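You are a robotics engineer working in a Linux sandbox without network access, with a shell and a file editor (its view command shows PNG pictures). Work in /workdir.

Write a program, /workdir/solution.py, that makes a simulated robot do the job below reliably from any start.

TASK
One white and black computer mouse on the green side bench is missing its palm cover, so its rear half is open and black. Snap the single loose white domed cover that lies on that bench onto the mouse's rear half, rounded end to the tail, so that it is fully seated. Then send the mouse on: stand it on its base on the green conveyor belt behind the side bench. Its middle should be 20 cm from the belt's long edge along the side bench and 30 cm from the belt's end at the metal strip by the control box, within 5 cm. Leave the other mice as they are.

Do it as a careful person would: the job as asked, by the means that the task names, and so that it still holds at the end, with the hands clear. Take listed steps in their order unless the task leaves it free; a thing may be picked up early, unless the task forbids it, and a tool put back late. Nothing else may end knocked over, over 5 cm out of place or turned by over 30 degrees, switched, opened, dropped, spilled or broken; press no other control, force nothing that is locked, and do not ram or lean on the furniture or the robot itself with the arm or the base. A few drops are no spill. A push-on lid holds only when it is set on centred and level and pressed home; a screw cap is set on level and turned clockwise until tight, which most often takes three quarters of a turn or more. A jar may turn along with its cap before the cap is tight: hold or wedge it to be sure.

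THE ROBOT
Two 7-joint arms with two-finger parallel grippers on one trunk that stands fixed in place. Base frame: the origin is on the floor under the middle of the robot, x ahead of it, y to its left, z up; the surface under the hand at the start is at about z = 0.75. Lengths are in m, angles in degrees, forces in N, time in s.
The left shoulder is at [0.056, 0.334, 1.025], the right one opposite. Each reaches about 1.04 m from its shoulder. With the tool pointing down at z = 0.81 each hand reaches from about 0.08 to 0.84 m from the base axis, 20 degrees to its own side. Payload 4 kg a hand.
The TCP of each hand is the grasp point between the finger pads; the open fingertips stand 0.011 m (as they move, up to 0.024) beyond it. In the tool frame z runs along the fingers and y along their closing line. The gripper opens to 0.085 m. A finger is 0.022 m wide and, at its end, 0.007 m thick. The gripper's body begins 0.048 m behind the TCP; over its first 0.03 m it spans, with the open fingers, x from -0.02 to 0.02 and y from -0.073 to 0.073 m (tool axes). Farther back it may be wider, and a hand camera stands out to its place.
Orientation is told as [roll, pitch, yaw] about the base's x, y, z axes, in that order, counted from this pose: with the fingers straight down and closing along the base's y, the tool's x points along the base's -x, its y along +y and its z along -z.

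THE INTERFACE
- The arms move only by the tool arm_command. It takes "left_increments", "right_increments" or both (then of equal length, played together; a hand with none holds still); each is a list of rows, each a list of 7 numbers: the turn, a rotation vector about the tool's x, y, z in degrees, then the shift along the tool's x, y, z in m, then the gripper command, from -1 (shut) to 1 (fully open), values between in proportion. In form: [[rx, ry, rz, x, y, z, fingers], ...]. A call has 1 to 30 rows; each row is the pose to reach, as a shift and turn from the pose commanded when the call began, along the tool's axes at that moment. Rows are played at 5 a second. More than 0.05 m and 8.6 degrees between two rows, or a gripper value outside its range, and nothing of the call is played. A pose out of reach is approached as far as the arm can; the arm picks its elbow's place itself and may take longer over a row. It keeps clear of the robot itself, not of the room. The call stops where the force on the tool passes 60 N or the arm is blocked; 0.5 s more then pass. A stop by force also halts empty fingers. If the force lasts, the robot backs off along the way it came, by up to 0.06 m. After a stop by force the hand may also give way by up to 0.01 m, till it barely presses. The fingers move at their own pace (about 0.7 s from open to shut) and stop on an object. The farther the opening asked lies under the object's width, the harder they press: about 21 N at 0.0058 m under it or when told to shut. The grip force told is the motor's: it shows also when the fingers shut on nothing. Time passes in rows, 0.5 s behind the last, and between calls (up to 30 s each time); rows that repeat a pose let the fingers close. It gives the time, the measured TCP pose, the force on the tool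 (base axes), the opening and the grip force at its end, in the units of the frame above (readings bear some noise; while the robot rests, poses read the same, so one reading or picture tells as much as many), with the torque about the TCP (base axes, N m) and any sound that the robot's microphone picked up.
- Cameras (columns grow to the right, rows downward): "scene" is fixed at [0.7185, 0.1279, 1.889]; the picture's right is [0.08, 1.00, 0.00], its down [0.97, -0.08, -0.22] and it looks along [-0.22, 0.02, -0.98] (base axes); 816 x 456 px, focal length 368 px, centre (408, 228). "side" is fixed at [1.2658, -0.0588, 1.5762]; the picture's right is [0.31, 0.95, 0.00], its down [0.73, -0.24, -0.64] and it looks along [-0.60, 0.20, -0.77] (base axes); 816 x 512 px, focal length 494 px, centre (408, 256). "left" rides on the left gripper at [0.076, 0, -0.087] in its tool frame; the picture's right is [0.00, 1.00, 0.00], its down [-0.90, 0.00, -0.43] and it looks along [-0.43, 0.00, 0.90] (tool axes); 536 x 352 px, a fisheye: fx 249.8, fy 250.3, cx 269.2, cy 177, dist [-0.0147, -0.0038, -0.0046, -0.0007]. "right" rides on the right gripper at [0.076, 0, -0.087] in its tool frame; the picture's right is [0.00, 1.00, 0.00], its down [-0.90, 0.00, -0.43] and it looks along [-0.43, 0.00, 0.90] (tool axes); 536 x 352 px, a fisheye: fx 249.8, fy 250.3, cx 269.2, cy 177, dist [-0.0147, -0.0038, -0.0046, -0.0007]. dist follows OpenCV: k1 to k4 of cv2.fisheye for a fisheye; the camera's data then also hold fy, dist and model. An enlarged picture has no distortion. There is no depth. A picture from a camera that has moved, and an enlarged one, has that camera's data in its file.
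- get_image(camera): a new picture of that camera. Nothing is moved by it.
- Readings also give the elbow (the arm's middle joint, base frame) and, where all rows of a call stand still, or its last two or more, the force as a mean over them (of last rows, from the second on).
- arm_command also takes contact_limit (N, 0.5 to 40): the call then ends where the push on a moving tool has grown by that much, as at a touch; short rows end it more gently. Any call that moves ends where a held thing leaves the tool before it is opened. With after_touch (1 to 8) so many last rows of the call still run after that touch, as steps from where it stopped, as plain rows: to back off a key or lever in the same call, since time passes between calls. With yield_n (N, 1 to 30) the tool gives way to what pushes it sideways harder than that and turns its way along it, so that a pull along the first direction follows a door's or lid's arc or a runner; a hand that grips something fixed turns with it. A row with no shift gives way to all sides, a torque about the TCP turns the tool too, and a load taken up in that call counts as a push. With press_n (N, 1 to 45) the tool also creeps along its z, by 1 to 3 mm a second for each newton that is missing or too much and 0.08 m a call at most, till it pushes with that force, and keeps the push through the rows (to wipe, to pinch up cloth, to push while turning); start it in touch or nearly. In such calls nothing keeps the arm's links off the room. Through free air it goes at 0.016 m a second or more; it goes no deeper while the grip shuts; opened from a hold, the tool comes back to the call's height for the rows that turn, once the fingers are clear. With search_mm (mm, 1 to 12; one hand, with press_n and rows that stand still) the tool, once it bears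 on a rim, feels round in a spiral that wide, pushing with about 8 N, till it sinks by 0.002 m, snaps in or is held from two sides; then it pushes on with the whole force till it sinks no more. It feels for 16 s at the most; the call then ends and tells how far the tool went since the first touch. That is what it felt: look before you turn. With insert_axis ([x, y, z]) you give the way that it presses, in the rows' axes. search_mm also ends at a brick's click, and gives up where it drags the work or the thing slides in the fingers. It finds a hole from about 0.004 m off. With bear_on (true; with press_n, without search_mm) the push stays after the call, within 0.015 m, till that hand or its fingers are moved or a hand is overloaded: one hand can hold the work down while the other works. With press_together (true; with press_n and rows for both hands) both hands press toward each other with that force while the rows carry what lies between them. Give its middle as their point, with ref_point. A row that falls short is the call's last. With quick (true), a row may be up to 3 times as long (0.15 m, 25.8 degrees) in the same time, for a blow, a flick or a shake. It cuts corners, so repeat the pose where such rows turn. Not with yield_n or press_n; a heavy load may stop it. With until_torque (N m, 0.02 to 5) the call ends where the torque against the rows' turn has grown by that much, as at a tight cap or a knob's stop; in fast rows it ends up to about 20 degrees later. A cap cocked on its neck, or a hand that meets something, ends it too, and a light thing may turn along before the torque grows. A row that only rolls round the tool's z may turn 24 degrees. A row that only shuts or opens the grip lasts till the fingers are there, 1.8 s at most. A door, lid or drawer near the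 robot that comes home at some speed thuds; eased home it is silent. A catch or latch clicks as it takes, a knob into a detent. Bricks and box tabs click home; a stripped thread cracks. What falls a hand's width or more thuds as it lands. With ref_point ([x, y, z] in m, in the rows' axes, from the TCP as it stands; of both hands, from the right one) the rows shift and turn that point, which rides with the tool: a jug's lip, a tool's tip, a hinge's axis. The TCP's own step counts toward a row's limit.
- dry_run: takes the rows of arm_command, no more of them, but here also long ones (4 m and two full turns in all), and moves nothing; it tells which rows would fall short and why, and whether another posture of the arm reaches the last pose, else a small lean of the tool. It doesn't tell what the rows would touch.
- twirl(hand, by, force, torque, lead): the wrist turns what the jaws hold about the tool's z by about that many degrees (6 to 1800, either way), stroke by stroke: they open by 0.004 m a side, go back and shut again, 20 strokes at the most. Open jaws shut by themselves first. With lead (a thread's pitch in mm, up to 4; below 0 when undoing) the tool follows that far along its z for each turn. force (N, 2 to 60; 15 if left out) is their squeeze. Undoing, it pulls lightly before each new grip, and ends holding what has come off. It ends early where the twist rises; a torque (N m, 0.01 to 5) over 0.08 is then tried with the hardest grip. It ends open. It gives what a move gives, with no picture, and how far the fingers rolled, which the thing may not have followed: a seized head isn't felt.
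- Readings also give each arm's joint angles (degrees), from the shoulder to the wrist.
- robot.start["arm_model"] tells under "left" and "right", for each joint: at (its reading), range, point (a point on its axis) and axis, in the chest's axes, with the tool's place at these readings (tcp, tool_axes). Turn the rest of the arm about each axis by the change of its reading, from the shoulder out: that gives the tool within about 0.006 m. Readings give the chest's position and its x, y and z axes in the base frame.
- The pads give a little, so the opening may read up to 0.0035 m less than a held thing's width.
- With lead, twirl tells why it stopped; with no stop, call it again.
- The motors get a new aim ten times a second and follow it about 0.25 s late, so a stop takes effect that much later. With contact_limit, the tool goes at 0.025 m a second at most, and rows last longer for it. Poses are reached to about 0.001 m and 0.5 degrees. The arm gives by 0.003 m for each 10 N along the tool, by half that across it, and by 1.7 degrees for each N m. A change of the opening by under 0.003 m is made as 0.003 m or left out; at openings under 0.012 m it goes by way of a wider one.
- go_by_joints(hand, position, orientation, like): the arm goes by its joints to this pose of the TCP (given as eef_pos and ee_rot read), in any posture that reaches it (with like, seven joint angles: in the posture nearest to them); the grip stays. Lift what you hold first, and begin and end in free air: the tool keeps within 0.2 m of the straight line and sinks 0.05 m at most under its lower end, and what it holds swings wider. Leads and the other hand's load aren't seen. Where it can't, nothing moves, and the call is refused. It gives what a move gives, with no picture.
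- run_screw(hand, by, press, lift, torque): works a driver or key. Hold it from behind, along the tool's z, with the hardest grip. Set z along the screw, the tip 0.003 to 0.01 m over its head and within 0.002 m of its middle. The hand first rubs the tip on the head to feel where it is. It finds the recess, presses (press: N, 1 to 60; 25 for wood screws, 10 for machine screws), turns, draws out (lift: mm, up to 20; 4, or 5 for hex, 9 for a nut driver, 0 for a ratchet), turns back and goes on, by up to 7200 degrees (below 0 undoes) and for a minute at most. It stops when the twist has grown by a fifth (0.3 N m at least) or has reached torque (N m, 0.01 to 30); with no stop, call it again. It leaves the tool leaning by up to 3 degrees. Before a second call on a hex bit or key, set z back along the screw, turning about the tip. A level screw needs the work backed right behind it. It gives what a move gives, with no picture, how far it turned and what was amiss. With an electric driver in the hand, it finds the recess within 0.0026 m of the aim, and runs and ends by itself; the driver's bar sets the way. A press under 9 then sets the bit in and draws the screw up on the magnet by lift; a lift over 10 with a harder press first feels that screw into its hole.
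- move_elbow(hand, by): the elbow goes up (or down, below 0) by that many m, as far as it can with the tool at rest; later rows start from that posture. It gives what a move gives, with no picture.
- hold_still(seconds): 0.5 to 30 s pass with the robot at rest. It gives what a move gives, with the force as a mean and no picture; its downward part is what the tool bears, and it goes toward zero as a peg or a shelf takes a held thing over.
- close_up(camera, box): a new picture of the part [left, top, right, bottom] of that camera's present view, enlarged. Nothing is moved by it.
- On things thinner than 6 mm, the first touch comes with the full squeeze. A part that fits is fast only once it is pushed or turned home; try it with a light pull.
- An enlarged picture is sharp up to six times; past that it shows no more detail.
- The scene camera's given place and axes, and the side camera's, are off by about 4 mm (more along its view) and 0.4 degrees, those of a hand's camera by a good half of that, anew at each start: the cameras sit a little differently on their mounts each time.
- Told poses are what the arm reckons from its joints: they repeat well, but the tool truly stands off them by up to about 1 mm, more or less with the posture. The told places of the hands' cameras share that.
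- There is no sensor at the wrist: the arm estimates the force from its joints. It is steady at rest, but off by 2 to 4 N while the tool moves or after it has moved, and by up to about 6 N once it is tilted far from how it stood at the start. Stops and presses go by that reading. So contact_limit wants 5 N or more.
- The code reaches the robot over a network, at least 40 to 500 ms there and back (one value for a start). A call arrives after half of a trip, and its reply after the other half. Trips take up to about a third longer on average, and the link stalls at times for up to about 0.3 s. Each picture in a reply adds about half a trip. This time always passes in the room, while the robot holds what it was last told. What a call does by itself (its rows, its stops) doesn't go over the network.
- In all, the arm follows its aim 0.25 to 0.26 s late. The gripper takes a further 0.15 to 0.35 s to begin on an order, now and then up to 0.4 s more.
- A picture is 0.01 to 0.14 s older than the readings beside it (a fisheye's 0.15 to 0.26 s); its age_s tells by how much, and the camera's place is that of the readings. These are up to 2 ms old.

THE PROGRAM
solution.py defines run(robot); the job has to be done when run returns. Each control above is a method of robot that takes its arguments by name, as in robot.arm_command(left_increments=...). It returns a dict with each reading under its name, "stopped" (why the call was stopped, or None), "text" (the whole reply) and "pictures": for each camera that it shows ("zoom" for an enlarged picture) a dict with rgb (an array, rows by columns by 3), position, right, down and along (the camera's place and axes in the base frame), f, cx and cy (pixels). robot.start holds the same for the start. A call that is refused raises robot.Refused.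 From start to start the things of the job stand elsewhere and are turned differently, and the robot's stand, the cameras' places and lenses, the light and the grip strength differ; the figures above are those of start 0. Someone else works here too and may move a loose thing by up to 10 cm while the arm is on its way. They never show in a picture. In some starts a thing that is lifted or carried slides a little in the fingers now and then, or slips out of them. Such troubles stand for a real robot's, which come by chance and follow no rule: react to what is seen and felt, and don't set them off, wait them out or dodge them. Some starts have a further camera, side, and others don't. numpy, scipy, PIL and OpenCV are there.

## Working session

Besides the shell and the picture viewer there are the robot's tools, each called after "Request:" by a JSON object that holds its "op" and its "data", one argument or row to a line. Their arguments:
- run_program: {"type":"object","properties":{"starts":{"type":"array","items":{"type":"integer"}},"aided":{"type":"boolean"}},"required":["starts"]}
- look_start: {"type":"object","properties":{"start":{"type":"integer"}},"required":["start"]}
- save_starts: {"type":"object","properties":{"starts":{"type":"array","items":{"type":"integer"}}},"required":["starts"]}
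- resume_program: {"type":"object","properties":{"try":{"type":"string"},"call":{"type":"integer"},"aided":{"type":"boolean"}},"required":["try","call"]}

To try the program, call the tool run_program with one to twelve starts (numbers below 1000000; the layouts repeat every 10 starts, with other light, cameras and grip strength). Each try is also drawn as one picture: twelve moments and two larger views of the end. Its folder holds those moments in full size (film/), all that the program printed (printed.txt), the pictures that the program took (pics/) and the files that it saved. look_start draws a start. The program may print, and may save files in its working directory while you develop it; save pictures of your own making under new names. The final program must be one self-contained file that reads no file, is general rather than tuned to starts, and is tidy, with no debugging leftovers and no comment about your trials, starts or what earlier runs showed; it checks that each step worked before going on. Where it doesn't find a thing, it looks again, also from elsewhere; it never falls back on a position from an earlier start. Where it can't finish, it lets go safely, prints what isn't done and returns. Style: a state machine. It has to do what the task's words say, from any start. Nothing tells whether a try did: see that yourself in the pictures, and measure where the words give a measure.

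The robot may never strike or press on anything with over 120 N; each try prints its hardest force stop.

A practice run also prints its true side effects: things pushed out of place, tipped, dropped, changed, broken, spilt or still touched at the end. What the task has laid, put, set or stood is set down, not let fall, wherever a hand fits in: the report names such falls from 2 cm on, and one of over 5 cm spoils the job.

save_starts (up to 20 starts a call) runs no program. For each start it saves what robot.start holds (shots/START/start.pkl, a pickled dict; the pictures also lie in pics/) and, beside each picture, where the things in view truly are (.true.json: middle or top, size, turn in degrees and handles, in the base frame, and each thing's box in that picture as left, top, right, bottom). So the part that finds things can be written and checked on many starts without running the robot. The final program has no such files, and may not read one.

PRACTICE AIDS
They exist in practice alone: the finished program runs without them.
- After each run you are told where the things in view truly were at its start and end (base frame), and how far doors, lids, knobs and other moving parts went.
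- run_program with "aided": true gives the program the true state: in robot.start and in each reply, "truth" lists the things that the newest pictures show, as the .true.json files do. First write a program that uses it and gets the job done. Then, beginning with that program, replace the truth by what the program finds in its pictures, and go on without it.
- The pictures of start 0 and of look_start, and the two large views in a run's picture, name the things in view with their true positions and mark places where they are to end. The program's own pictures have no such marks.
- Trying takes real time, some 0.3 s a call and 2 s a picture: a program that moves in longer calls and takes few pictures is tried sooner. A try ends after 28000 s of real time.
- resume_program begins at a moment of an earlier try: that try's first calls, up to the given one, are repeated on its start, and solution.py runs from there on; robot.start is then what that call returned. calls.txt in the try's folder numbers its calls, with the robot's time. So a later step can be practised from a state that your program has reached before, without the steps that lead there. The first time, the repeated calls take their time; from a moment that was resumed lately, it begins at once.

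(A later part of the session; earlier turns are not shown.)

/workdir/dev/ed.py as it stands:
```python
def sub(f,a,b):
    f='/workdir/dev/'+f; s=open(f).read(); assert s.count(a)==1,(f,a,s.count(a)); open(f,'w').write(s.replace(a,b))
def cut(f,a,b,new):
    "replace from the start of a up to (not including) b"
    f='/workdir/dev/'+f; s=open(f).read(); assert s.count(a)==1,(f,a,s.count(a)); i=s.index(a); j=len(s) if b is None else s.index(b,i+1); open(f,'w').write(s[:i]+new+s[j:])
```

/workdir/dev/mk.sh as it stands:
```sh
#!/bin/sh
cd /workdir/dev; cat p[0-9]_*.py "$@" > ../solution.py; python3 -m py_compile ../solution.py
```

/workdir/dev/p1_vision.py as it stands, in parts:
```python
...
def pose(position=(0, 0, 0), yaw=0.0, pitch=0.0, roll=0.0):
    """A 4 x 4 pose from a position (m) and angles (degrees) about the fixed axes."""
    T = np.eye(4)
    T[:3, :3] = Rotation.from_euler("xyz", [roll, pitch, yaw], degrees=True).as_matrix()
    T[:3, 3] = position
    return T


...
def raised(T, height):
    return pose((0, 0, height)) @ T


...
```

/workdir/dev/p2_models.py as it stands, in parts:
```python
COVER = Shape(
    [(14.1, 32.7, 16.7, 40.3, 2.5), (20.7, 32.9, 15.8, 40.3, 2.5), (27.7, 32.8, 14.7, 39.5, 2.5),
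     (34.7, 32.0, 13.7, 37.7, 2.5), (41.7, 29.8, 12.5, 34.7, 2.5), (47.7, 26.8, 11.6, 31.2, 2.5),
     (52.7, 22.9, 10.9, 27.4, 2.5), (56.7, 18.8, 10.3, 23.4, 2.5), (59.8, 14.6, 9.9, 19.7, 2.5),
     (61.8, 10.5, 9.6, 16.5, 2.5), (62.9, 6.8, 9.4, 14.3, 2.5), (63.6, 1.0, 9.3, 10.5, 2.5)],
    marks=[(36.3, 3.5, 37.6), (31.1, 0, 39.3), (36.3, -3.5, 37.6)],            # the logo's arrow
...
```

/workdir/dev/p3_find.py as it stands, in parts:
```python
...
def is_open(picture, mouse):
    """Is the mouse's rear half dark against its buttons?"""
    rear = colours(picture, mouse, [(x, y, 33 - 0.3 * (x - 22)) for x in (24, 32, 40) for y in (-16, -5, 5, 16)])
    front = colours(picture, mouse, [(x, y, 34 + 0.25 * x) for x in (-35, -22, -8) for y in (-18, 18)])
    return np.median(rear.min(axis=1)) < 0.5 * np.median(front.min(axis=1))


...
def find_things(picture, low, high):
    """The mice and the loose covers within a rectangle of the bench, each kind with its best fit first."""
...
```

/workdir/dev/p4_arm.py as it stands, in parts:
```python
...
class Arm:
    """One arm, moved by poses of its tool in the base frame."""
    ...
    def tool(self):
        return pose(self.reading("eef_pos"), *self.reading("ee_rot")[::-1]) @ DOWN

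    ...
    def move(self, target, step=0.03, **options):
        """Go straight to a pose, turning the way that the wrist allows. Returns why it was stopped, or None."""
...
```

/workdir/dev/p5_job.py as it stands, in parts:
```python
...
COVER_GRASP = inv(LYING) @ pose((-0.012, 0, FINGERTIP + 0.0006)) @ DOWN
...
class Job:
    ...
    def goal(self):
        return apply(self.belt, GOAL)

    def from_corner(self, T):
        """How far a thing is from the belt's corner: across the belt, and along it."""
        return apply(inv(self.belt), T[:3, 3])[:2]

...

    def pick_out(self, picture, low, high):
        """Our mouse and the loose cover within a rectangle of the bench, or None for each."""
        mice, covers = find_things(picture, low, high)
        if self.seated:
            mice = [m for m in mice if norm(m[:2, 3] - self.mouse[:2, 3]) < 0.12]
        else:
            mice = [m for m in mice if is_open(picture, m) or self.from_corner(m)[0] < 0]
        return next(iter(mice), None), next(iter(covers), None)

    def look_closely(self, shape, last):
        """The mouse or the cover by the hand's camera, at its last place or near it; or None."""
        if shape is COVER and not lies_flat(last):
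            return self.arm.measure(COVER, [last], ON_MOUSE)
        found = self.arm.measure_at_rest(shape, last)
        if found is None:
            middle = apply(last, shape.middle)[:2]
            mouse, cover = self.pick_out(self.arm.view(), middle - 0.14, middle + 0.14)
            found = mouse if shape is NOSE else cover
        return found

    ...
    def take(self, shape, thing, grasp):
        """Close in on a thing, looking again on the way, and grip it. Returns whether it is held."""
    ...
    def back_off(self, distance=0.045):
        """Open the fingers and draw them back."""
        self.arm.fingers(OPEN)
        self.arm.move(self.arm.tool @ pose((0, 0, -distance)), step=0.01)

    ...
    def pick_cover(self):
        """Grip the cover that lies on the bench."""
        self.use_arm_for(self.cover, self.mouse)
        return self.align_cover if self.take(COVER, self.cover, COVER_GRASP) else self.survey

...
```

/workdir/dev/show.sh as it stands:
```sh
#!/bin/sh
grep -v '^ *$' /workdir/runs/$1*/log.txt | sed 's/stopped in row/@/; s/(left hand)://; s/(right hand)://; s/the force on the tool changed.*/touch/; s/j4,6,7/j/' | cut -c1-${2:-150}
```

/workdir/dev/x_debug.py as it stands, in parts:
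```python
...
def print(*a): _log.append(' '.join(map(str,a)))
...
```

```bash
cd /workdir; dev/show.sh 020 125 | sed -n '/ST inspect/,/ST pick_mouse/p' | cut -c1-125; head -3 runs/020_start108/calls.txt; grep -n 'get_image' runs/020_start108/calls.txt | head -3
```

```text
ST inspect
  mv l t76 19 [477.8 69.1 880.2|-0.3 8.8 -113.4] F [ 0.4 -1.   1.4] g84.7/0 j 41 36 6 89 6 57 -106 roll 128   
  mv l t77 4 [477.4 69.6 827.8|0.1 8.5 -113.4] F [0.3 1.  0.6] g84.7/0 j 41 40 7 93 5 49 -106 roll 128   
  ms nose 0.88 [484.0 93.2 748.3|0.2 0.1 -113.7] d [ 3.2 -3.4 -1.7]
  ms cover 0.89 [481.3 86.4 746.2|-9.1 2.5 -111.6] d [ 8.2  5.7 -5.8]
  both False [ 8.2  5.7 -5.8] [-9.3  2.3  2.2]
ST seek_cover
  ms cover 0.89 [481.2 86.5 746.1|-9.1 2.4 -111.6] d [ 8.   5.5 -5.8]
ST pull_cover
  mv l t79 4 [475.5 57.6 880.9|-9.1 10.9 -113.0] F [1.8 1.6 0. ] g84.7/0 j 41 42 5 77 5 72 -106 roll 132   
  ms cover 0.91 [481.6 86.5 746.8|-9.1 2.6 -111.6] d [-0.   0.3  0.6]
  mv l t81 5 [478.4 47.6 815.5|-9.4 11.0 -113.1] F [-0.8 -1.3  1.7] g84.7/0 j 42 48 6 78 4 65 -108 roll 133   
  ms cover 0.90 [481.3 85.9 746.4|-8.9 2.6 -111.5] d [ 0.6 -0.  -0.4]
  mv l t82 2 [478.7 47.7 816.9|-9.4 10.9 -113.0] F [ 0.1 -2.   1.6] g84.7/0 j 42 48 6 78 4 65 -108 roll 133   
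  mv l t85 12 [475.6 56.9 777.3|-9.1 11.4 -113.0] F [1.3 1.2 2.2] g84.7/0 j 42 51 6 82 4 59 -108 roll 132 c  
  mv l t87 2 [475.3 56.7 777.3|-9.1 11.4 -112.6] F [0.2 0.6 1.4] g65.4/20 j 42 51 6 82 4 59 -108 roll 132   
  mv l t89 6 [474.9 56.8 785.3|-9.1 11.3 -112.6] F [ 0.7 -0.8 -0.4] g65.4/20 j 42 50 6 82 4 60 -108 roll 132   
  ms nose 0.84 [483.8 93.2 749.7|0.2 -0.0 -113.7] d [-0.  -0.2 -4.3]
ST align_cover
  mv l t91 4 [474.7 57.1 816.3|-8.9 11.3 -112.6] F [-0.4 -1.3 -0.6] g65.4/19 j 42 47 6 81 4 64 -108 roll 132   
  mv l t92 3 [472.8 67.6 815.7|0.3 8.9 -113.6] F [ 1.5 -1.4  1.7] g65.4/20 j 42 41 7 94 6 47 -107 roll 129   
  ms cover 0.75 [483.5 93.1 782.2|0.6 -1.0 -113.8] d [-0.1 -0.7 -0.2]
  ms nose 0.90 [483.5 93.9 749.7|0.2 0.0 -113.7] d [-0.5 -0.8 -0.3]
  mv l t93 2 [473.3 67.2 801.4|-0.1 10.0 -113.3] F [ 0.3  0.  -0.6] g65.4/20 j 43 43 8 94 6 46 -109 roll 129   
  ms cover 0.79 [484.0 93.8 769.0|-0.3 0.3 -113.2] d [-0.3  0.4  0.5]
  ms nose 0.89 [483.7 93.3 750.1|0.1 0.0 -113.7] d [0.5 0.4 0.1]
ST set_cover
  mv l t95 5 [472.1 67.3 789.9|0.3 9.8 -113.7] F [1.2 1.2 0.6] g65.4/20 j 43 44 8 95 6 44 -108 roll 129   
  mv l t98 12 [473.0 66.7 783.9|0.3 9.7 -113.7] F [ 0.1 -1.7  2.9] g65.4/20 j 43 44 8 95 6 43 -108 roll 129 c @ 10  touch
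  ms nose 0.87 [483.5 93.1 750.0|0.2 0.0 -113.5] d [ 0.4 -0.3 -0. ]
  ms cover 0.78 [484.2 92.6 751.0|0.5 -1.0 -114.2] d [-0.5 -0.2  0.2]
  both True [-0.2  0.2  1.7] [ 0.3 -1.  -0.6]
  mv l t100 2 [472.4 67.7 783.8|0.3 9.7 -113.7] F [ 0.2 -1.7  1.7] g85.1/0 j 43 44 8 95 6 43 -108 roll 129   
  mv l t101 6 [469.2 60.9 828.0|0.3 9.7 -113.7] F [ 2.3 -1.  -1.1] g85.1/0 j 44 40 8 93 6 49 -108 roll 129   
ST inspect
  mv l t102 2 [473.1 67.1 827.8|0.2 8.6 -113.7] F [ 0.5 -0.3 -0.2] g85.1/0 j 42 40 7 94 5 49 -106 roll 129   
  ms nose 0.88 [483.8 93.2 750.2|0.1 0.1 -113.6] d [-0.2  0.1  0.3]
  ms cover 0.87 [484.1 93.4 751.1|0.5 -0.2 -114.0] d [-0.4 -0.2  1.3]
  both True [-0.4 -0.2  1.3] [ 0.3 -0.3 -0.4]
ST press_cover
  mv l t104 2 [468.7 60.2 837.2|-0.1 14.1 -113.7] F [-0.1  0.4 -0.6] g85.1/0 j 48 40 10 91 8 53 -112 roll 130   
  mv l t106 2 [468.7 60.2 837.1|-0.2 14.1 -113.7] F [-0.1  0.4 -0.5] g0.0/16 j 48 40 10 91 8 53 -112 roll 130   
  mv l t107 5 [469.1 59.2 819.6|0.3 13.9 -113.6] F [ 1.6 -1.3  2.1] g0.0/16 j 48 42 10 92 8 50 -112 roll 130   
  mv l t110 16 [469.1 59.1 812.6|0.2 13.9 -113.6] F [-2.  -0.9  1.5] g0.0/10 j 48 43 10 93 8 49 -112 roll 130 c @ 12  touch
  mv l t112 8 [469.2 58.6 811.0|0.3 14.3 -113.4] F [-6.3  4.  28.7] g0.0/10 j 49 43 11 92 8 49 -113 roll 130 pi  ['heard: sna
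  mv l t114 6 [468.1 60.4 817.2|0.1 14.2 -113.6] F [ 1.4 -1.2 -1.9] g0.0/16 j 48 42 11 92 8 50 -112 roll 130   
  mv l t116 2 [468.2 60.4 817.4|0.1 14.2 -113.6] F [ 1.4 -1.3 -1.9] g84.7/0 j 48 42 11 92 8 50 -112 roll 130   
ST inspect
  mv l t117 2 [472.7 67.7 827.7|0.0 8.4 -113.8] F [ 0.4 -1.3  0.8] g84.7/0 j 42 40 7 94 5 49 -106 roll 128   
  ms nose 0.85 [484.0 93.2 750.2|0.1 0.0 -113.4] d [-0.1  0.   0.3]
  ms cover 0.94 [484.3 93.1 749.8|0.5 -0.2 -113.6] d [-0.1 -0.  -0.1]
  both True [-0.1 -0.  -0.1] [ 0.3 -0.2 -0.3]
ST pick_mouse
1 9.1 s go_by_joints
2 11.9 s arm_command
3 12.0 s get_image
3:3 12.0 s get_image
19:19 40.2 s get_image
20:20 40.3 s get_image
```

Request:
{"op": "resume_program", "data": {
  "try": "018_start18",
  "call": 20
}}

```text
start 18: the program ran to its end; ended at 200 s after 87 calls; force stops 0; side effects: none; picture: runs/021_start18/film.png
truly, at the start (base frame, m): finished mouse middle [0.484, 0.094, 0.769], turned 156.0 degrees; conveyor belt top [0.83, 0.2, 0.753], turned -90.0 degrees; bag of light guides middle [0.455, 0.45, 0.798], turned -90.0 degrees; yellow thumb button middle [0.664, 0.48, 0.775], slid to -0.0 (shut 0.0, open 0.001); left mouse button middle [0.653, 0.495, 0.78], turned to -0.0 degrees (shut 0.0, open 1.0); scroll wheel middle [0.498, 0.126, 0.774], turned to -0.0 degrees (shut 0.0, open 360.0); left mouse button middle [0.478, 0.126, 0.777], turned to -0.0 degrees (shut 0.0, open 1.0); right mouse button middle [0.511, 0.111, 0.777], turned to -0.0 degrees (shut 0.0, open 1.0); white palm cover middle [0.44, -0.08, 0.762], turned -90.0 degrees; yellow speed button middle [0.488, 0.103, 0.784], slid to -0.0 (shut 0.0, open 0.001); yellow speed button middle [0.673, 0.51, 0.787],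 slid to -0.0 (shut 0.0, open 0.001); scroll wheel middle [0.649, 0.514, 0.777], turned to -0.0 degrees (shut 0.0, open 360.0); frosted light guide middle [0.615, -0.265, 0.757], turned -81.0 degrees; yellow thumb button middle [0.461, 0.118, 0.772], slid to -0.0 (shut 0.0, open 0.001); frosted light guide middle [0.693, 0.506, 0.781], turned -101.0 degrees; frosted light guide middle [0.63, -0.288, 0.759], turned 0.0 degrees
truly, at the end (base frame, m): finished mouse middle [0.484, 0.094, 0.769], turned 156.0 degrees; conveyor belt top [0.83, 0.2, 0.753], turned -90.0 degrees; bag of light guides middle [0.455, 0.45, 0.798], turned -90.0 degrees; left mouse button middle [0.653, 0.495, 0.78], turned to -0.0 degrees (shut 0.0, open 1.0); scroll wheel middle [0.649, 0.514, 0.777], turned to -0.0 degrees (shut 0.0, open 360.0); yellow speed button middle [0.673, 0.51, 0.787], slid to -0.0 (shut 0.0, open 0.001); right mouse button middle [0.66, 0.531, 0.78], turned to -0.0 degrees (shut 0.0, open 1.0); frosted light guide middle [0.693, 0.506, 0.781], turned -101.0 degrees; left mouse button middle [0.654, 0.589, 0.78], turned to -0.0 degrees (shut 0.0, open 1.0); loose-covered mouse middle [0.682, 0.508, 0.772], turned -101.0 degrees; scroll wheel middle [0.65, 0.609, 0.777], turned to -0.0 degrees (shut 0.0, open 360.0); yellow speed button middle [0.674, 0.603, 0.787], slid to -0.0 (shut 0.0, open 0.001); frosted light guide middle [0.655, -0.314, 0.77], turned -180.0 degrees; white palm cover middle [0.72, 0.501, 0.777], turned -101.0 degrees; frosted light guide middle [0.656, -0.318, 0.761], turned -111.0 degrees; frosted light guide middle [0.63, -0.288, 0.759], turned 0.0 degrees
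truly, parts that move: yellow thumb button slides from 0 (shut) to 1 (open) mm: -0 at the start, -0 to -0 on the way, -0 at the end; left mouse button turns from 0 (shut) to 1 (open) degrees: -0 at the start, -0 to -0 on the way, -0 at the end; scroll wheel turns from 0 (shut) to 360 (open) degrees: -0 at the start, -0 to -0 on the way, -0 at the end; left mouse button turns from 0 (shut) to 1 (open) degrees: -0 at the start, -0 to -0 on the way, -0 at the end; right mouse button turns from 0 (shut) to 1 (open) degrees: -0 at the start, -0 to -0 on the way, -0 at the end; yellow speed button slides from 0 (shut) to 1 (open) mm: -0 at the start, -0 to -0 on the way, -0 at the end; scroll wheel turns from 0 (shut) to 360 (open) degrees: -0 at the start, -0 to -0 on the way, -0 at the end; scroll wheel turns from 0 (shut) to 360 (open) degrees: -0 at the start, -0 to -0 on the way, -0 at the end
Not done: the cover is not seated and the mouse is not in its place on the belt (the step 'survey' keeps failing).
locate_belt survey pickC survey pickC survey pickC survey pickC survey pickC survey pickC survey pickC survey pickC
```

Request:
{"op": "resume_program", "data": {
  "try": "018_start27",
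  "call": 19
}}

```text
start 27: the program ran to its end; ended at 188 s after 104 calls; force stops 0; side effects: none; picture: runs/022_start27/film.png
truly, at the start (base frame, m): finished mouse middle [0.472, 0.05, 0.769], turned -141.0 degrees; conveyor belt top [0.83, 0.2, 0.753], turned -90.0 degrees; right mouse button middle [0.47, 0.082, 0.777], turned to -0.0 degrees (shut 0.0, open 1.0); yellow speed button middle [0.466, 0.057, 0.784], slid to -0.0 (shut 0.0, open 0.001); scroll wheel middle [0.451, 0.076, 0.774], turned to -0.0 degrees (shut 0.0, open 360.0); left mouse button middle [0.441, 0.059, 0.777], turned to -0.0 degrees (shut 0.0, open 1.0); frosted light guide middle [0.615, -0.265, 0.757], turned -81.0 degrees; frosted light guide middle [0.479, 0.041, 0.778], turned -141.0 degrees; frosted light guide middle [0.63, -0.288, 0.759], turned 0.0 degrees; yellow thumb button middle [0.441, 0.04, 0.772], slid to -0.0 (shut 0.0, open 0.001); white palm cover middle [0.44, -0.08, 0.762], turned -90.0 degrees; frosted light guide middle [0.655, -0.314, 0.77], turned -180.0 degrees; frosted light guide middle [0.645, -0.289, 0.758], turned -134.0 degrees; frosted light guide middle [0.643, -0.275, 0.752], turned -157.0 degrees; frosted light guide middle [0.648, -0.301, 0.76], turned -110.0 degrees; frosted light guide middle [0.656, -0.318, 0.761], turned -111.0 degrees
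truly, at the end (base frame, m): finished mouse middle [0.79, 0.098, 0.772], turned -108.0 degrees; conveyor belt top [0.83, 0.2, 0.753], turned -90.0 degrees; bag of light guides middle [0.455, 0.45, 0.798], turned -90.0 degrees; left mouse button middle [0.653, 0.495, 0.78], turned to -0.0 degrees (shut 0.0, open 1.0); right mouse button middle [0.66, 0.531, 0.78], turned to -0.0 degrees (shut 0.0, open 1.0); left mouse button middle [0.654, 0.589, 0.78], turned to -0.0 degrees (shut 0.0, open 1.0); loose-covered mouse middle [0.682, 0.508, 0.772], turned -101.0 degrees; frosted light guide middle [0.655, -0.314, 0.77], turned -180.0 degrees; white palm cover middle [0.72, 0.501, 0.777], turned -101.0 degrees; frosted light guide middle [0.656, -0.318, 0.761], turned -111.0 degrees; frosted light guide middle [0.63, -0.288, 0.759], turned 0.0 degrees; frosted light guide middle [0.67, -0.325, 0.762], turned -8.0 degrees; right mouse button middle [0.662, 0.624, 0.78], turned to -0.0 degrees (shut 0.0, open 1.0); frosted light guide middle [0.648, -0.301, 0.76], turned -110.0 degrees; frosted light guide middle [0.662, -0.324, 0.754], turned -131.0 degrees; frosted light guide middle [0.67, -0.302, 0.767], turned 52.0 degrees
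truly, parts that move: right mouse button turns from 0 (shut) to 1 (open) degrees: -0 at the start, -0 to -0 on the way, -0 at the end; yellow speed button slides from 0 (shut) to 1 (open) mm: -0 at the start, -0 to -0 on the way, -0 at the end; scroll wheel turns from 0 (shut) to 360 (open) degrees: -0 at the start, -0 to -0 on the way, -0 at the end; left mouse button turns from 0 (shut) to 1 (open) degrees: -0 at the start, -0 to -0 on the way, -0 at the end; yellow thumb button slides from 0 (shut) to 1 (open) mm: -0 at the start, -0 to -0 on the way, -0 at the end; left mouse button turns from 0 (shut) to 1 (open) degrees: -0 at the start, -0 to -0 on the way, -0 at the end; left mouse button turns from 0 (shut) to 1 (open) degrees: -0 at the start, -0 to -0 on the way, -0 at the end; scroll wheel turns from 0 (shut) to 360 (open) degrees: -0 at the start, -0 to -0 on the way, -0 at the end
Done: the cover is seated and the mouse stands on the belt.
locate_belt survey pickC survey pickC survey inspect seekC pullC alignC setC inspect pressC inspect pickM placeM checkM
```

```bash
cd /workdir; dev/show.sh 021 150 | sed -n '/ST survey/,$p' | head -16; echo; dev/show.sh 022 150 | sed -n '/ST survey/,/ST pull/p' | grep -v ' mv '
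```

```text
ST survey
  pick_out [492.2 96.7 750.0|0.0 0.0 -113.3] -
  pick_out [488.9 91.5 750.0|0.0 0.0 -113.6] -
  mv l t69 11 [457.1 101.4 952.4|0.2 -0.1 59.4] F [ 0.1  1.6 -0.5] g85.1/0 j 1 32 -45 91 24 67 69 roll -60   
  pick_out [482.8 90.0 750.0|0.0 0.0 -112.9] -
  mv l t72 6 [458.0 -97.9 952.8|-0.1 -0.1 42.5] F [1.5 0.7 0.6] g85.1/0 j 28 48 -45 62 32 81 71 roll -60   
  pick_out [687.7 -65.9 750.0|0.0 0.0 -15.2] [475.1 62.4 731.0|0.0 -8.6 -111.3]
ST pick_cover
  mv l t76 15 [483.5 455.9 1024.0|0.0 0.1 55.8] F [ 1.5 -0.7 -0.5] g85.1/0 j -50 28 -52 86 22 77 121 roll -110   
  mv l t77 2 [482.0 454.4 1025.2|0.1 -0.0 55.8] F [ 0.9 -0.4 -1.3] g85.1/0 j -50 27 -52 86 22 78 121 roll -110   
  mv r t81 14 [466.6 40.9 878.1|-0.2 -0.1 -111.4] F [0.2 0.1 1.3] g85.1/0 j 31 43 -20 78 16 62 15 roll -4   
  mv r t82 2 [466.8 41.1 880.4|0.3 -0.2 -111.4] F [0.8 0.2 0.6] g85.1/0 j 31 43 -20 78 16 62 15 roll -4   
  ms cover 0.40 [476.7 58.3 724.7|-0.1 -8.3 -111.7] d [ 2.3  2.9 -6.9]
  pick_out [484.5 94.3 750.0|0.0 0.0 -113.4] -
ST survey
  mv r t86 14 [481.0 -456.0 1022.9|0.0 0.2 -55.7] F [-0.7  1.   1. ] g85.1/0 j -41 23 -36 86 14 75 128 roll 110   

ST survey
  pick_out [479.6 41.6 750.0|0.0 0.0 -50.6] -
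  pick_out [470.0 41.9 750.0|0.0 0.0 -50.7] -
  pick_out [473.2 49.3 750.0|0.0 0.0 -50.9] -
  pick_out [690.8 -63.2 750.0|0.0 0.0 -15.2] [494.8 42.8 731.0|0.0 -8.6 -67.8]
ST pick_cover
  ms cover 0.37 [491.6 26.7 726.9|0.1 -8.4 -61.5] d [12.7 -5.3 -6.2]
  pick_out [472.7 47.1 750.0|0.0 0.0 -51.0] -
ST survey
  pick_out [479.5 41.5 750.0|0.0 0.0 -50.7] -
  pick_out [470.1 41.9 750.0|0.0 0.0 -50.7] -
  pick_out [472.5 47.1 750.0|0.0 0.0 -51.5] -
  pick_out - [492.3 34.9 731.0|0.0 -8.6 -66.0]
ST pick_cover
  ms cover 0.36 [479.5 46.3 728.7|0.0 -8.5 -50.2] d [-17.    2.4   0.2]
  pick_out [472.8 47.0 750.0|0.0 0.0 -51.1] -
ST survey
  pick_out [479.8 41.5 750.0|0.0 0.0 -50.6] -
  pick_out [470.0 41.8 750.0|0.0 0.0 -50.7] -
  pick_out [472.8 47.4 750.0|0.0 0.0 -51.2] -
  pick_out [479.0 37.0 750.0|0.0 0.0 -51.2] -
  pick_out [470.6 49.1 750.0|0.0 0.0 -51.1] -
  pick_out [471.2 45.1 750.0|0.0 0.0 -50.6] -
ST inspect
  ms nose 0.90 [473.1 47.1 747.7|-0.2 0.1 -51.1] d [-8.6 -1.4 -2.2]
  ms cover 0.51 [473.8 50.1 752.6|3.5 -5.3 -50.4] d [-4.5  1.4  6.1]
  both False
ST seek_cover
  ms cover 0.90 [486.2 36.0 743.8|-9.5 -0.6 -64.7] d [16.5 -1.9 -6.1]
ST pull_cover
```

```bash
cd /workdir; ls runs/021_start18/pics | grep png | head -12 | tr '\n' ' '; grep -n "get_image\|close_up" runs/021_start18/calls.txt | sed -n 8,22p | tr '\n' ';'
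```

```text
026_left.png 027_scene.png 028_side.png 029_left.png 030_right.png 034_side.png 035_zoom.png 036_zoom.png 039_left.png 041_left.png 048_zoom.png 049_right.png 21:21 48.2 s get_image;22:22 48.5 s get_image;23:23 48.8 s get_image;24:24 49.1 s get_image;27:27 63.8 s get_image;28:28 64.5 s close_up;29:29 65.5 s close_up;31:31 69.1 s get_image;33:33 71.9 s get_image;38:38 82.2 s close_up;39:39 82.6 s get_image;42:42 87.8 s close_up;43:43 88.7 s close_up;46:46 94.6 s get_image;48:48 98.7 s close_up;
```

View /workdir/runs/021_start18/pics/041_left.png

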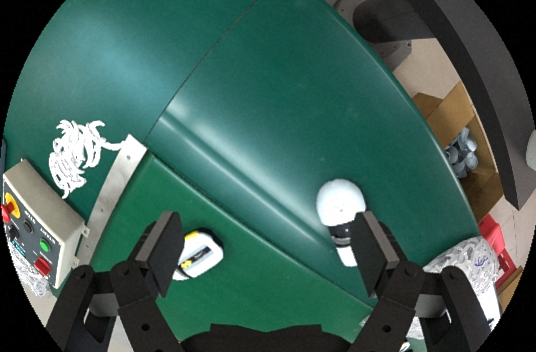

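```bash
cd /workdir/dev; cat > /tmp/e3.py <<'E'
import sys; sys.path.insert(0,'/workdir/dev')
from ed import *
f='p5_job.py'
cut(f,'    def pick_out','    def look_closely','''    def is_ours(self, picture, mouse):
        """Ours is the open mouse on the side bench and, once the cover is on it, the one where that stood."""
        near = self.mouse is not None and norm(mouse[:2, 3] - self.mouse[:2, 3]) < 0.13
        if self.seated:
            return near
        return self.from_corner(mouse)[0] < 0.06 and (near or is_open(picture, mouse))

    def pick_out(self, picture, low, high):
        """Our mouse and the loose cover within a rectangle of the bench, or None for each."""
        mice, covers = find_things(picture, low, high)
        return next((m for m in mice if self.is_ours(picture, m)), None), next(iter(covers), None)

''')
sub(f,'''        return self.align_cover if self.take(COVER, self.cover, COVER_GRASP) else self.survey''','''        return self.align_cover if self.take(COVER, self.cover, COVER_GRASP) else self.inspect''')
E
python3 /tmp/e3.py; cat > x_seed.py <<'E'
def setup(J):
    J.mouse=pose((0.49,0.07,0.75))
E
./mk.sh x_debug.py x_seed.py
```

```text
(no output)
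```

Request:
{"op": "resume_program", "data": {
  "try": "018_start18",
  "call": 20
}}

```text
start 18: the program ran to its end; ended at 177 s after 78 calls; force stops 0; side effects: none; picture: runs/023_start18/film.png
truly, at the start (base frame, m): finished mouse middle [0.484, 0.094, 0.769], turned 156.0 degrees; conveyor belt top [0.83, 0.2, 0.753], turned -90.0 degrees; bag of light guides middle [0.455, 0.45, 0.798], turned -90.0 degrees; yellow thumb button middle [0.664, 0.48, 0.775], slid to -0.0 (shut 0.0, open 0.001); left mouse button middle [0.653, 0.495, 0.78], turned to -0.0 degrees (shut 0.0, open 1.0); scroll wheel middle [0.498, 0.126, 0.774], turned to -0.0 degrees (shut 0.0, open 360.0); left mouse button middle [0.478, 0.126, 0.777], turned to -0.0 degrees (shut 0.0, open 1.0); right mouse button middle [0.511, 0.111, 0.777], turned to -0.0 degrees (shut 0.0, open 1.0); white palm cover middle [0.44, -0.08, 0.762], turned -90.0 degrees; yellow speed button middle [0.488, 0.103, 0.784], slid to -0.0 (shut 0.0, open 0.001); yellow speed button middle [0.673, 0.51, 0.787], slid to -0.0 (shut 0.0, open 0.001); scroll wheel middle [0.649, 0.514, 0.777], turned to -0.0 degrees (shut 0.0, open 360.0); frosted light guide middle [0.615, -0.265, 0.757], turned -81.0 degrees; yellow thumb button middle [0.461, 0.118, 0.772], slid to -0.0 (shut 0.0, open 0.001); frosted light guide middle [0.693, 0.506, 0.781], turned -101.0 degrees; frosted light guide middle [0.63, -0.288, 0.759], turned 0.0 degrees
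truly, at the end (base frame, m): finished mouse middle [0.786, 0.103, 0.772], turned -107.0 degrees; conveyor belt top [0.83, 0.2, 0.753], turned -90.0 degrees; bag of light guides middle [0.455, 0.45, 0.798], turned -90.0 degrees; left mouse button middle [0.653, 0.495, 0.78], turned to -0.0 degrees (shut 0.0, open 1.0); scroll wheel middle [0.649, 0.514, 0.777], turned to -0.0 degrees (shut 0.0, open 360.0); yellow speed button middle [0.673, 0.51, 0.787], slid to -0.0 (shut 0.0, open 0.001); right mouse button middle [0.66, 0.531, 0.78], turned to -0.0 degrees (shut 0.0, open 1.0); frosted light guide middle [0.693, 0.506, 0.781], turned -101.0 degrees; left mouse button middle [0.654, 0.589, 0.78], turned to -0.0 degrees (shut 0.0, open 1.0); loose-covered mouse middle [0.682, 0.508, 0.772], turned -101.0 degrees; scroll wheel middle [0.65, 0.609, 0.777], turned to -0.0 degrees (shut 0.0, open 360.0); yellow speed button middle [0.674, 0.603, 0.787], slid to -0.0 (shut 0.0, open 0.001); frosted light guide middle [0.655, -0.314, 0.77], turned -180.0 degrees; white palm cover middle [0.72, 0.501, 0.777], turned -101.0 degrees; frosted light guide middle [0.656, -0.318, 0.761], turned -111.0 degrees; frosted light guide middle [0.63, -0.288, 0.759], turned 0.0 degrees
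truly, parts that move: yellow thumb button slides from 0 (shut) to 1 (open) mm: -0 at the start, -0 to -0 on the way, -0 at the end; left mouse button turns from 0 (shut) to 1 (open) degrees: -0 at the start, -0 to -0 on the way, -0 at the end; scroll wheel turns from 0 (shut) to 360 (open) degrees: -0 at the start, -0 to -0 on the way, 0 at the end; left mouse button turns from 0 (shut) to 1 (open) degrees: -0 at the start, -0 to -0 on the way, -0 at the end; right mouse button turns from 0 (shut) to 1 (open) degrees: -0 at the start, -0 to -0 on the way, -0 at the end; yellow speed button slides from 0 (shut) to 1 (open) mm: -0 at the start, -0 to -0 on the way, -0 at the end; scroll wheel turns from 0 (shut) to 360 (open) degrees: -0 at the start, -0 to -0 on the way, -0 at the end; right mouse button turns from 0 (shut) to 1 (open) degrees: -0 at the start, -0 to -0 on the way, -0 at the end
Done: the cover is seated and the mouse stands on the belt.
locate_belt survey pickC inspect seekC pullC alignC setC inspect pressC inspect pickM placeM checkM
```

Request:
{"op": "resume_program", "data": {
  "try": "018_start23",
  "call": 21
}}

```text
start 23: the program ran to its end; ended at 135 s after 78 calls; force stops 0; side effects: none; picture: runs/024_start23/film.png
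truly, at the start (base frame, m): finished mouse middle [0.536, 0.053, 0.769], turned -152.0 degrees; conveyor belt top [0.83, 0.2, 0.753], turned -90.0 degrees; white palm cover middle [0.44, -0.08, 0.762], turned -90.0 degrees; left mouse button middle [0.508, 0.068, 0.777], turned to -0.0 degrees (shut 0.0, open 1.0); yellow speed button middle [0.532, 0.062, 0.784], slid to -0.0 (shut 0.0, open 0.001); scroll wheel middle [0.52, 0.084, 0.774], turned to -0.0 degrees (shut 0.0, open 360.0); right mouse button middle [0.54, 0.085, 0.777], turned to -0.0 degrees (shut 0.0, open 1.0); left mouse button middle [0.658, -0.074, 0.78], turned to -0.0 degrees (shut 0.0, open 1.0); yellow thumb button middle [0.503, 0.05, 0.772], slid to -0.0 (shut 0.0, open 0.001); frosted light guide middle [0.615, -0.265, 0.757], turned -81.0 degrees; frosted light guide middle [0.541, 0.044, 0.778], turned -152.0 degrees; scroll wheel middle [0.655, -0.054, 0.777], turned to -0.0 degrees (shut 0.0, open 360.0); frosted light guide middle [0.63, -0.288, 0.759], turned 0.0 degrees; right mouse button middle [0.668, -0.039, 0.78], turned to -0.0 degrees (shut 0.0, open 1.0); frosted light guide middle [0.643, -0.275, 0.752], turned -157.0 degrees; frosted light guide middle [0.645, -0.289, 0.758], turned -134.0 degrees
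truly, at the end (base frame, m): finished mouse middle [0.785, 0.103, 0.772], turned -108.0 degrees; conveyor belt top [0.83, 0.2, 0.753], turned -90.0 degrees; bag of light guides middle [0.455, 0.45, 0.798], turned -90.0 degrees; left mouse button middle [0.653, 0.495, 0.78], turned to -0.0 degrees (shut 0.0, open 1.0); scroll wheel middle [0.649, 0.514, 0.777], turned to -0.0 degrees (shut 0.0, open 360.0); yellow speed button middle [0.673, 0.51, 0.787], slid to -0.0 (shut 0.0, open 0.001); right mouse button middle [0.66, 0.531, 0.78], turned to -0.0 degrees (shut 0.0, open 1.0); frosted light guide middle [0.693, 0.506, 0.781], turned -101.0 degrees; left mouse button middle [0.654, 0.589, 0.78], turned to -0.0 degrees (shut 0.0, open 1.0); loose-covered mouse middle [0.682, 0.508, 0.772], turned -101.0 degrees; scroll wheel middle [0.65, 0.609, 0.777], turned to -0.0 degrees (shut 0.0, open 360.0); yellow speed button middle [0.674, 0.603, 0.787], slid to -0.0 (shut 0.0, open 0.001); frosted light guide middle [0.655, -0.314, 0.77], turned -180.0 degrees; white palm cover middle [0.72, 0.501, 0.777], turned -101.0 degrees; frosted light guide middle [0.656, -0.318, 0.761], turned -111.0 degrees; frosted light guide middle [0.63, -0.288, 0.759], turned 0.0 degrees
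truly, parts that move: left mouse button turns from 0 (shut) to 1 (open) degrees: -0 at the start, -0 to -0 on the way, -0 at the end; yellow speed button slides from 0 (shut) to 1 (open) mm: -0 at the start, -0 to -0 on the way, -0 at the end; scroll wheel turns from 0 (shut) to 360 (open) degrees: -0 at the start, -0 to -0 on the way, -0 at the end; right mouse button turns from 0 (shut) to 1 (open) degrees: -0 at the start, -0 to -0 on the way, -0 at the end; left mouse button turns from 0 (shut) to 1 (open) degrees: -0 at the start, -0 to -0 on the way, -0 at the end; yellow thumb button slides from 0 (shut) to 1 (open) mm: -0 at the start, -0 to -0 on the way, -0 at the end; scroll wheel turns from 0 (shut) to 360 (open) degrees: -0 at the start, -0 to -0 on the way, -0 at the end; right mouse button turns from 0 (shut) to 1 (open) degrees: -0 at the start, -0 to -0 on the way, -0 at the end
Done: the cover is seated and the mouse stands on the belt.
locate_belt survey inspect seekC pullC alignC setC inspect pressC inspect pickM placeM checkM
```

```bash
cd /workdir/dev; cat > x5.py <<'E'
def setup(J):
    key=int(abs(J.robot.start['left_eef_pos'][0])*1e4); rng=np.random.default_rng(key)
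    def off(T):
        while True:
            a=rng.uniform(0,2*np.pi); N=pose((.1*np.cos(a),.1*np.sin(a),0))@T@pose(yaw=rng.uniform(-25,25))
            x,y=J.from_corner(N)
            if -.22<x<0 and y<.42: return N
    def once(name,action,n=1):
        f=getattr(J,name)
        def g():
            if J.visits[name]==n:
                print('FAULT',name); r=action()
                if r: return r
            return f()
        g.__name__=name; setattr(J,name,g)
    mode=key%2
    builtins.print('mode',mode)
    def mv_m(): J.mouse=off(J.mouse)
    def mv_c(): J.cover=off(J.cover)
    if mode==0:
        J.fixed_cameras=lambda: []
        once('align_cover',mv_m); once('pick_mouse',mv_m)
        def drop():
            A=J.arm; A.move(raised(A.tool,.022)); T=A.tool.copy(); T[:2,3]+=.3*(J.goal[:2]-T[:2,3]); A.move(T); J.mouse=A.tool@J.held; J.back_off(); return J.survey
        once('place_mouse',drop)
    else:
        once('pick_cover',mv_c); once('set_cover',lambda: J.lay_cover_aside); once('inspect',mv_m,2)
        Arm.heard_snap=property(lambda s:False,lambda s,v:None)
E
./mk.sh x_debug.py x5.py
```

```text
(no output)
```

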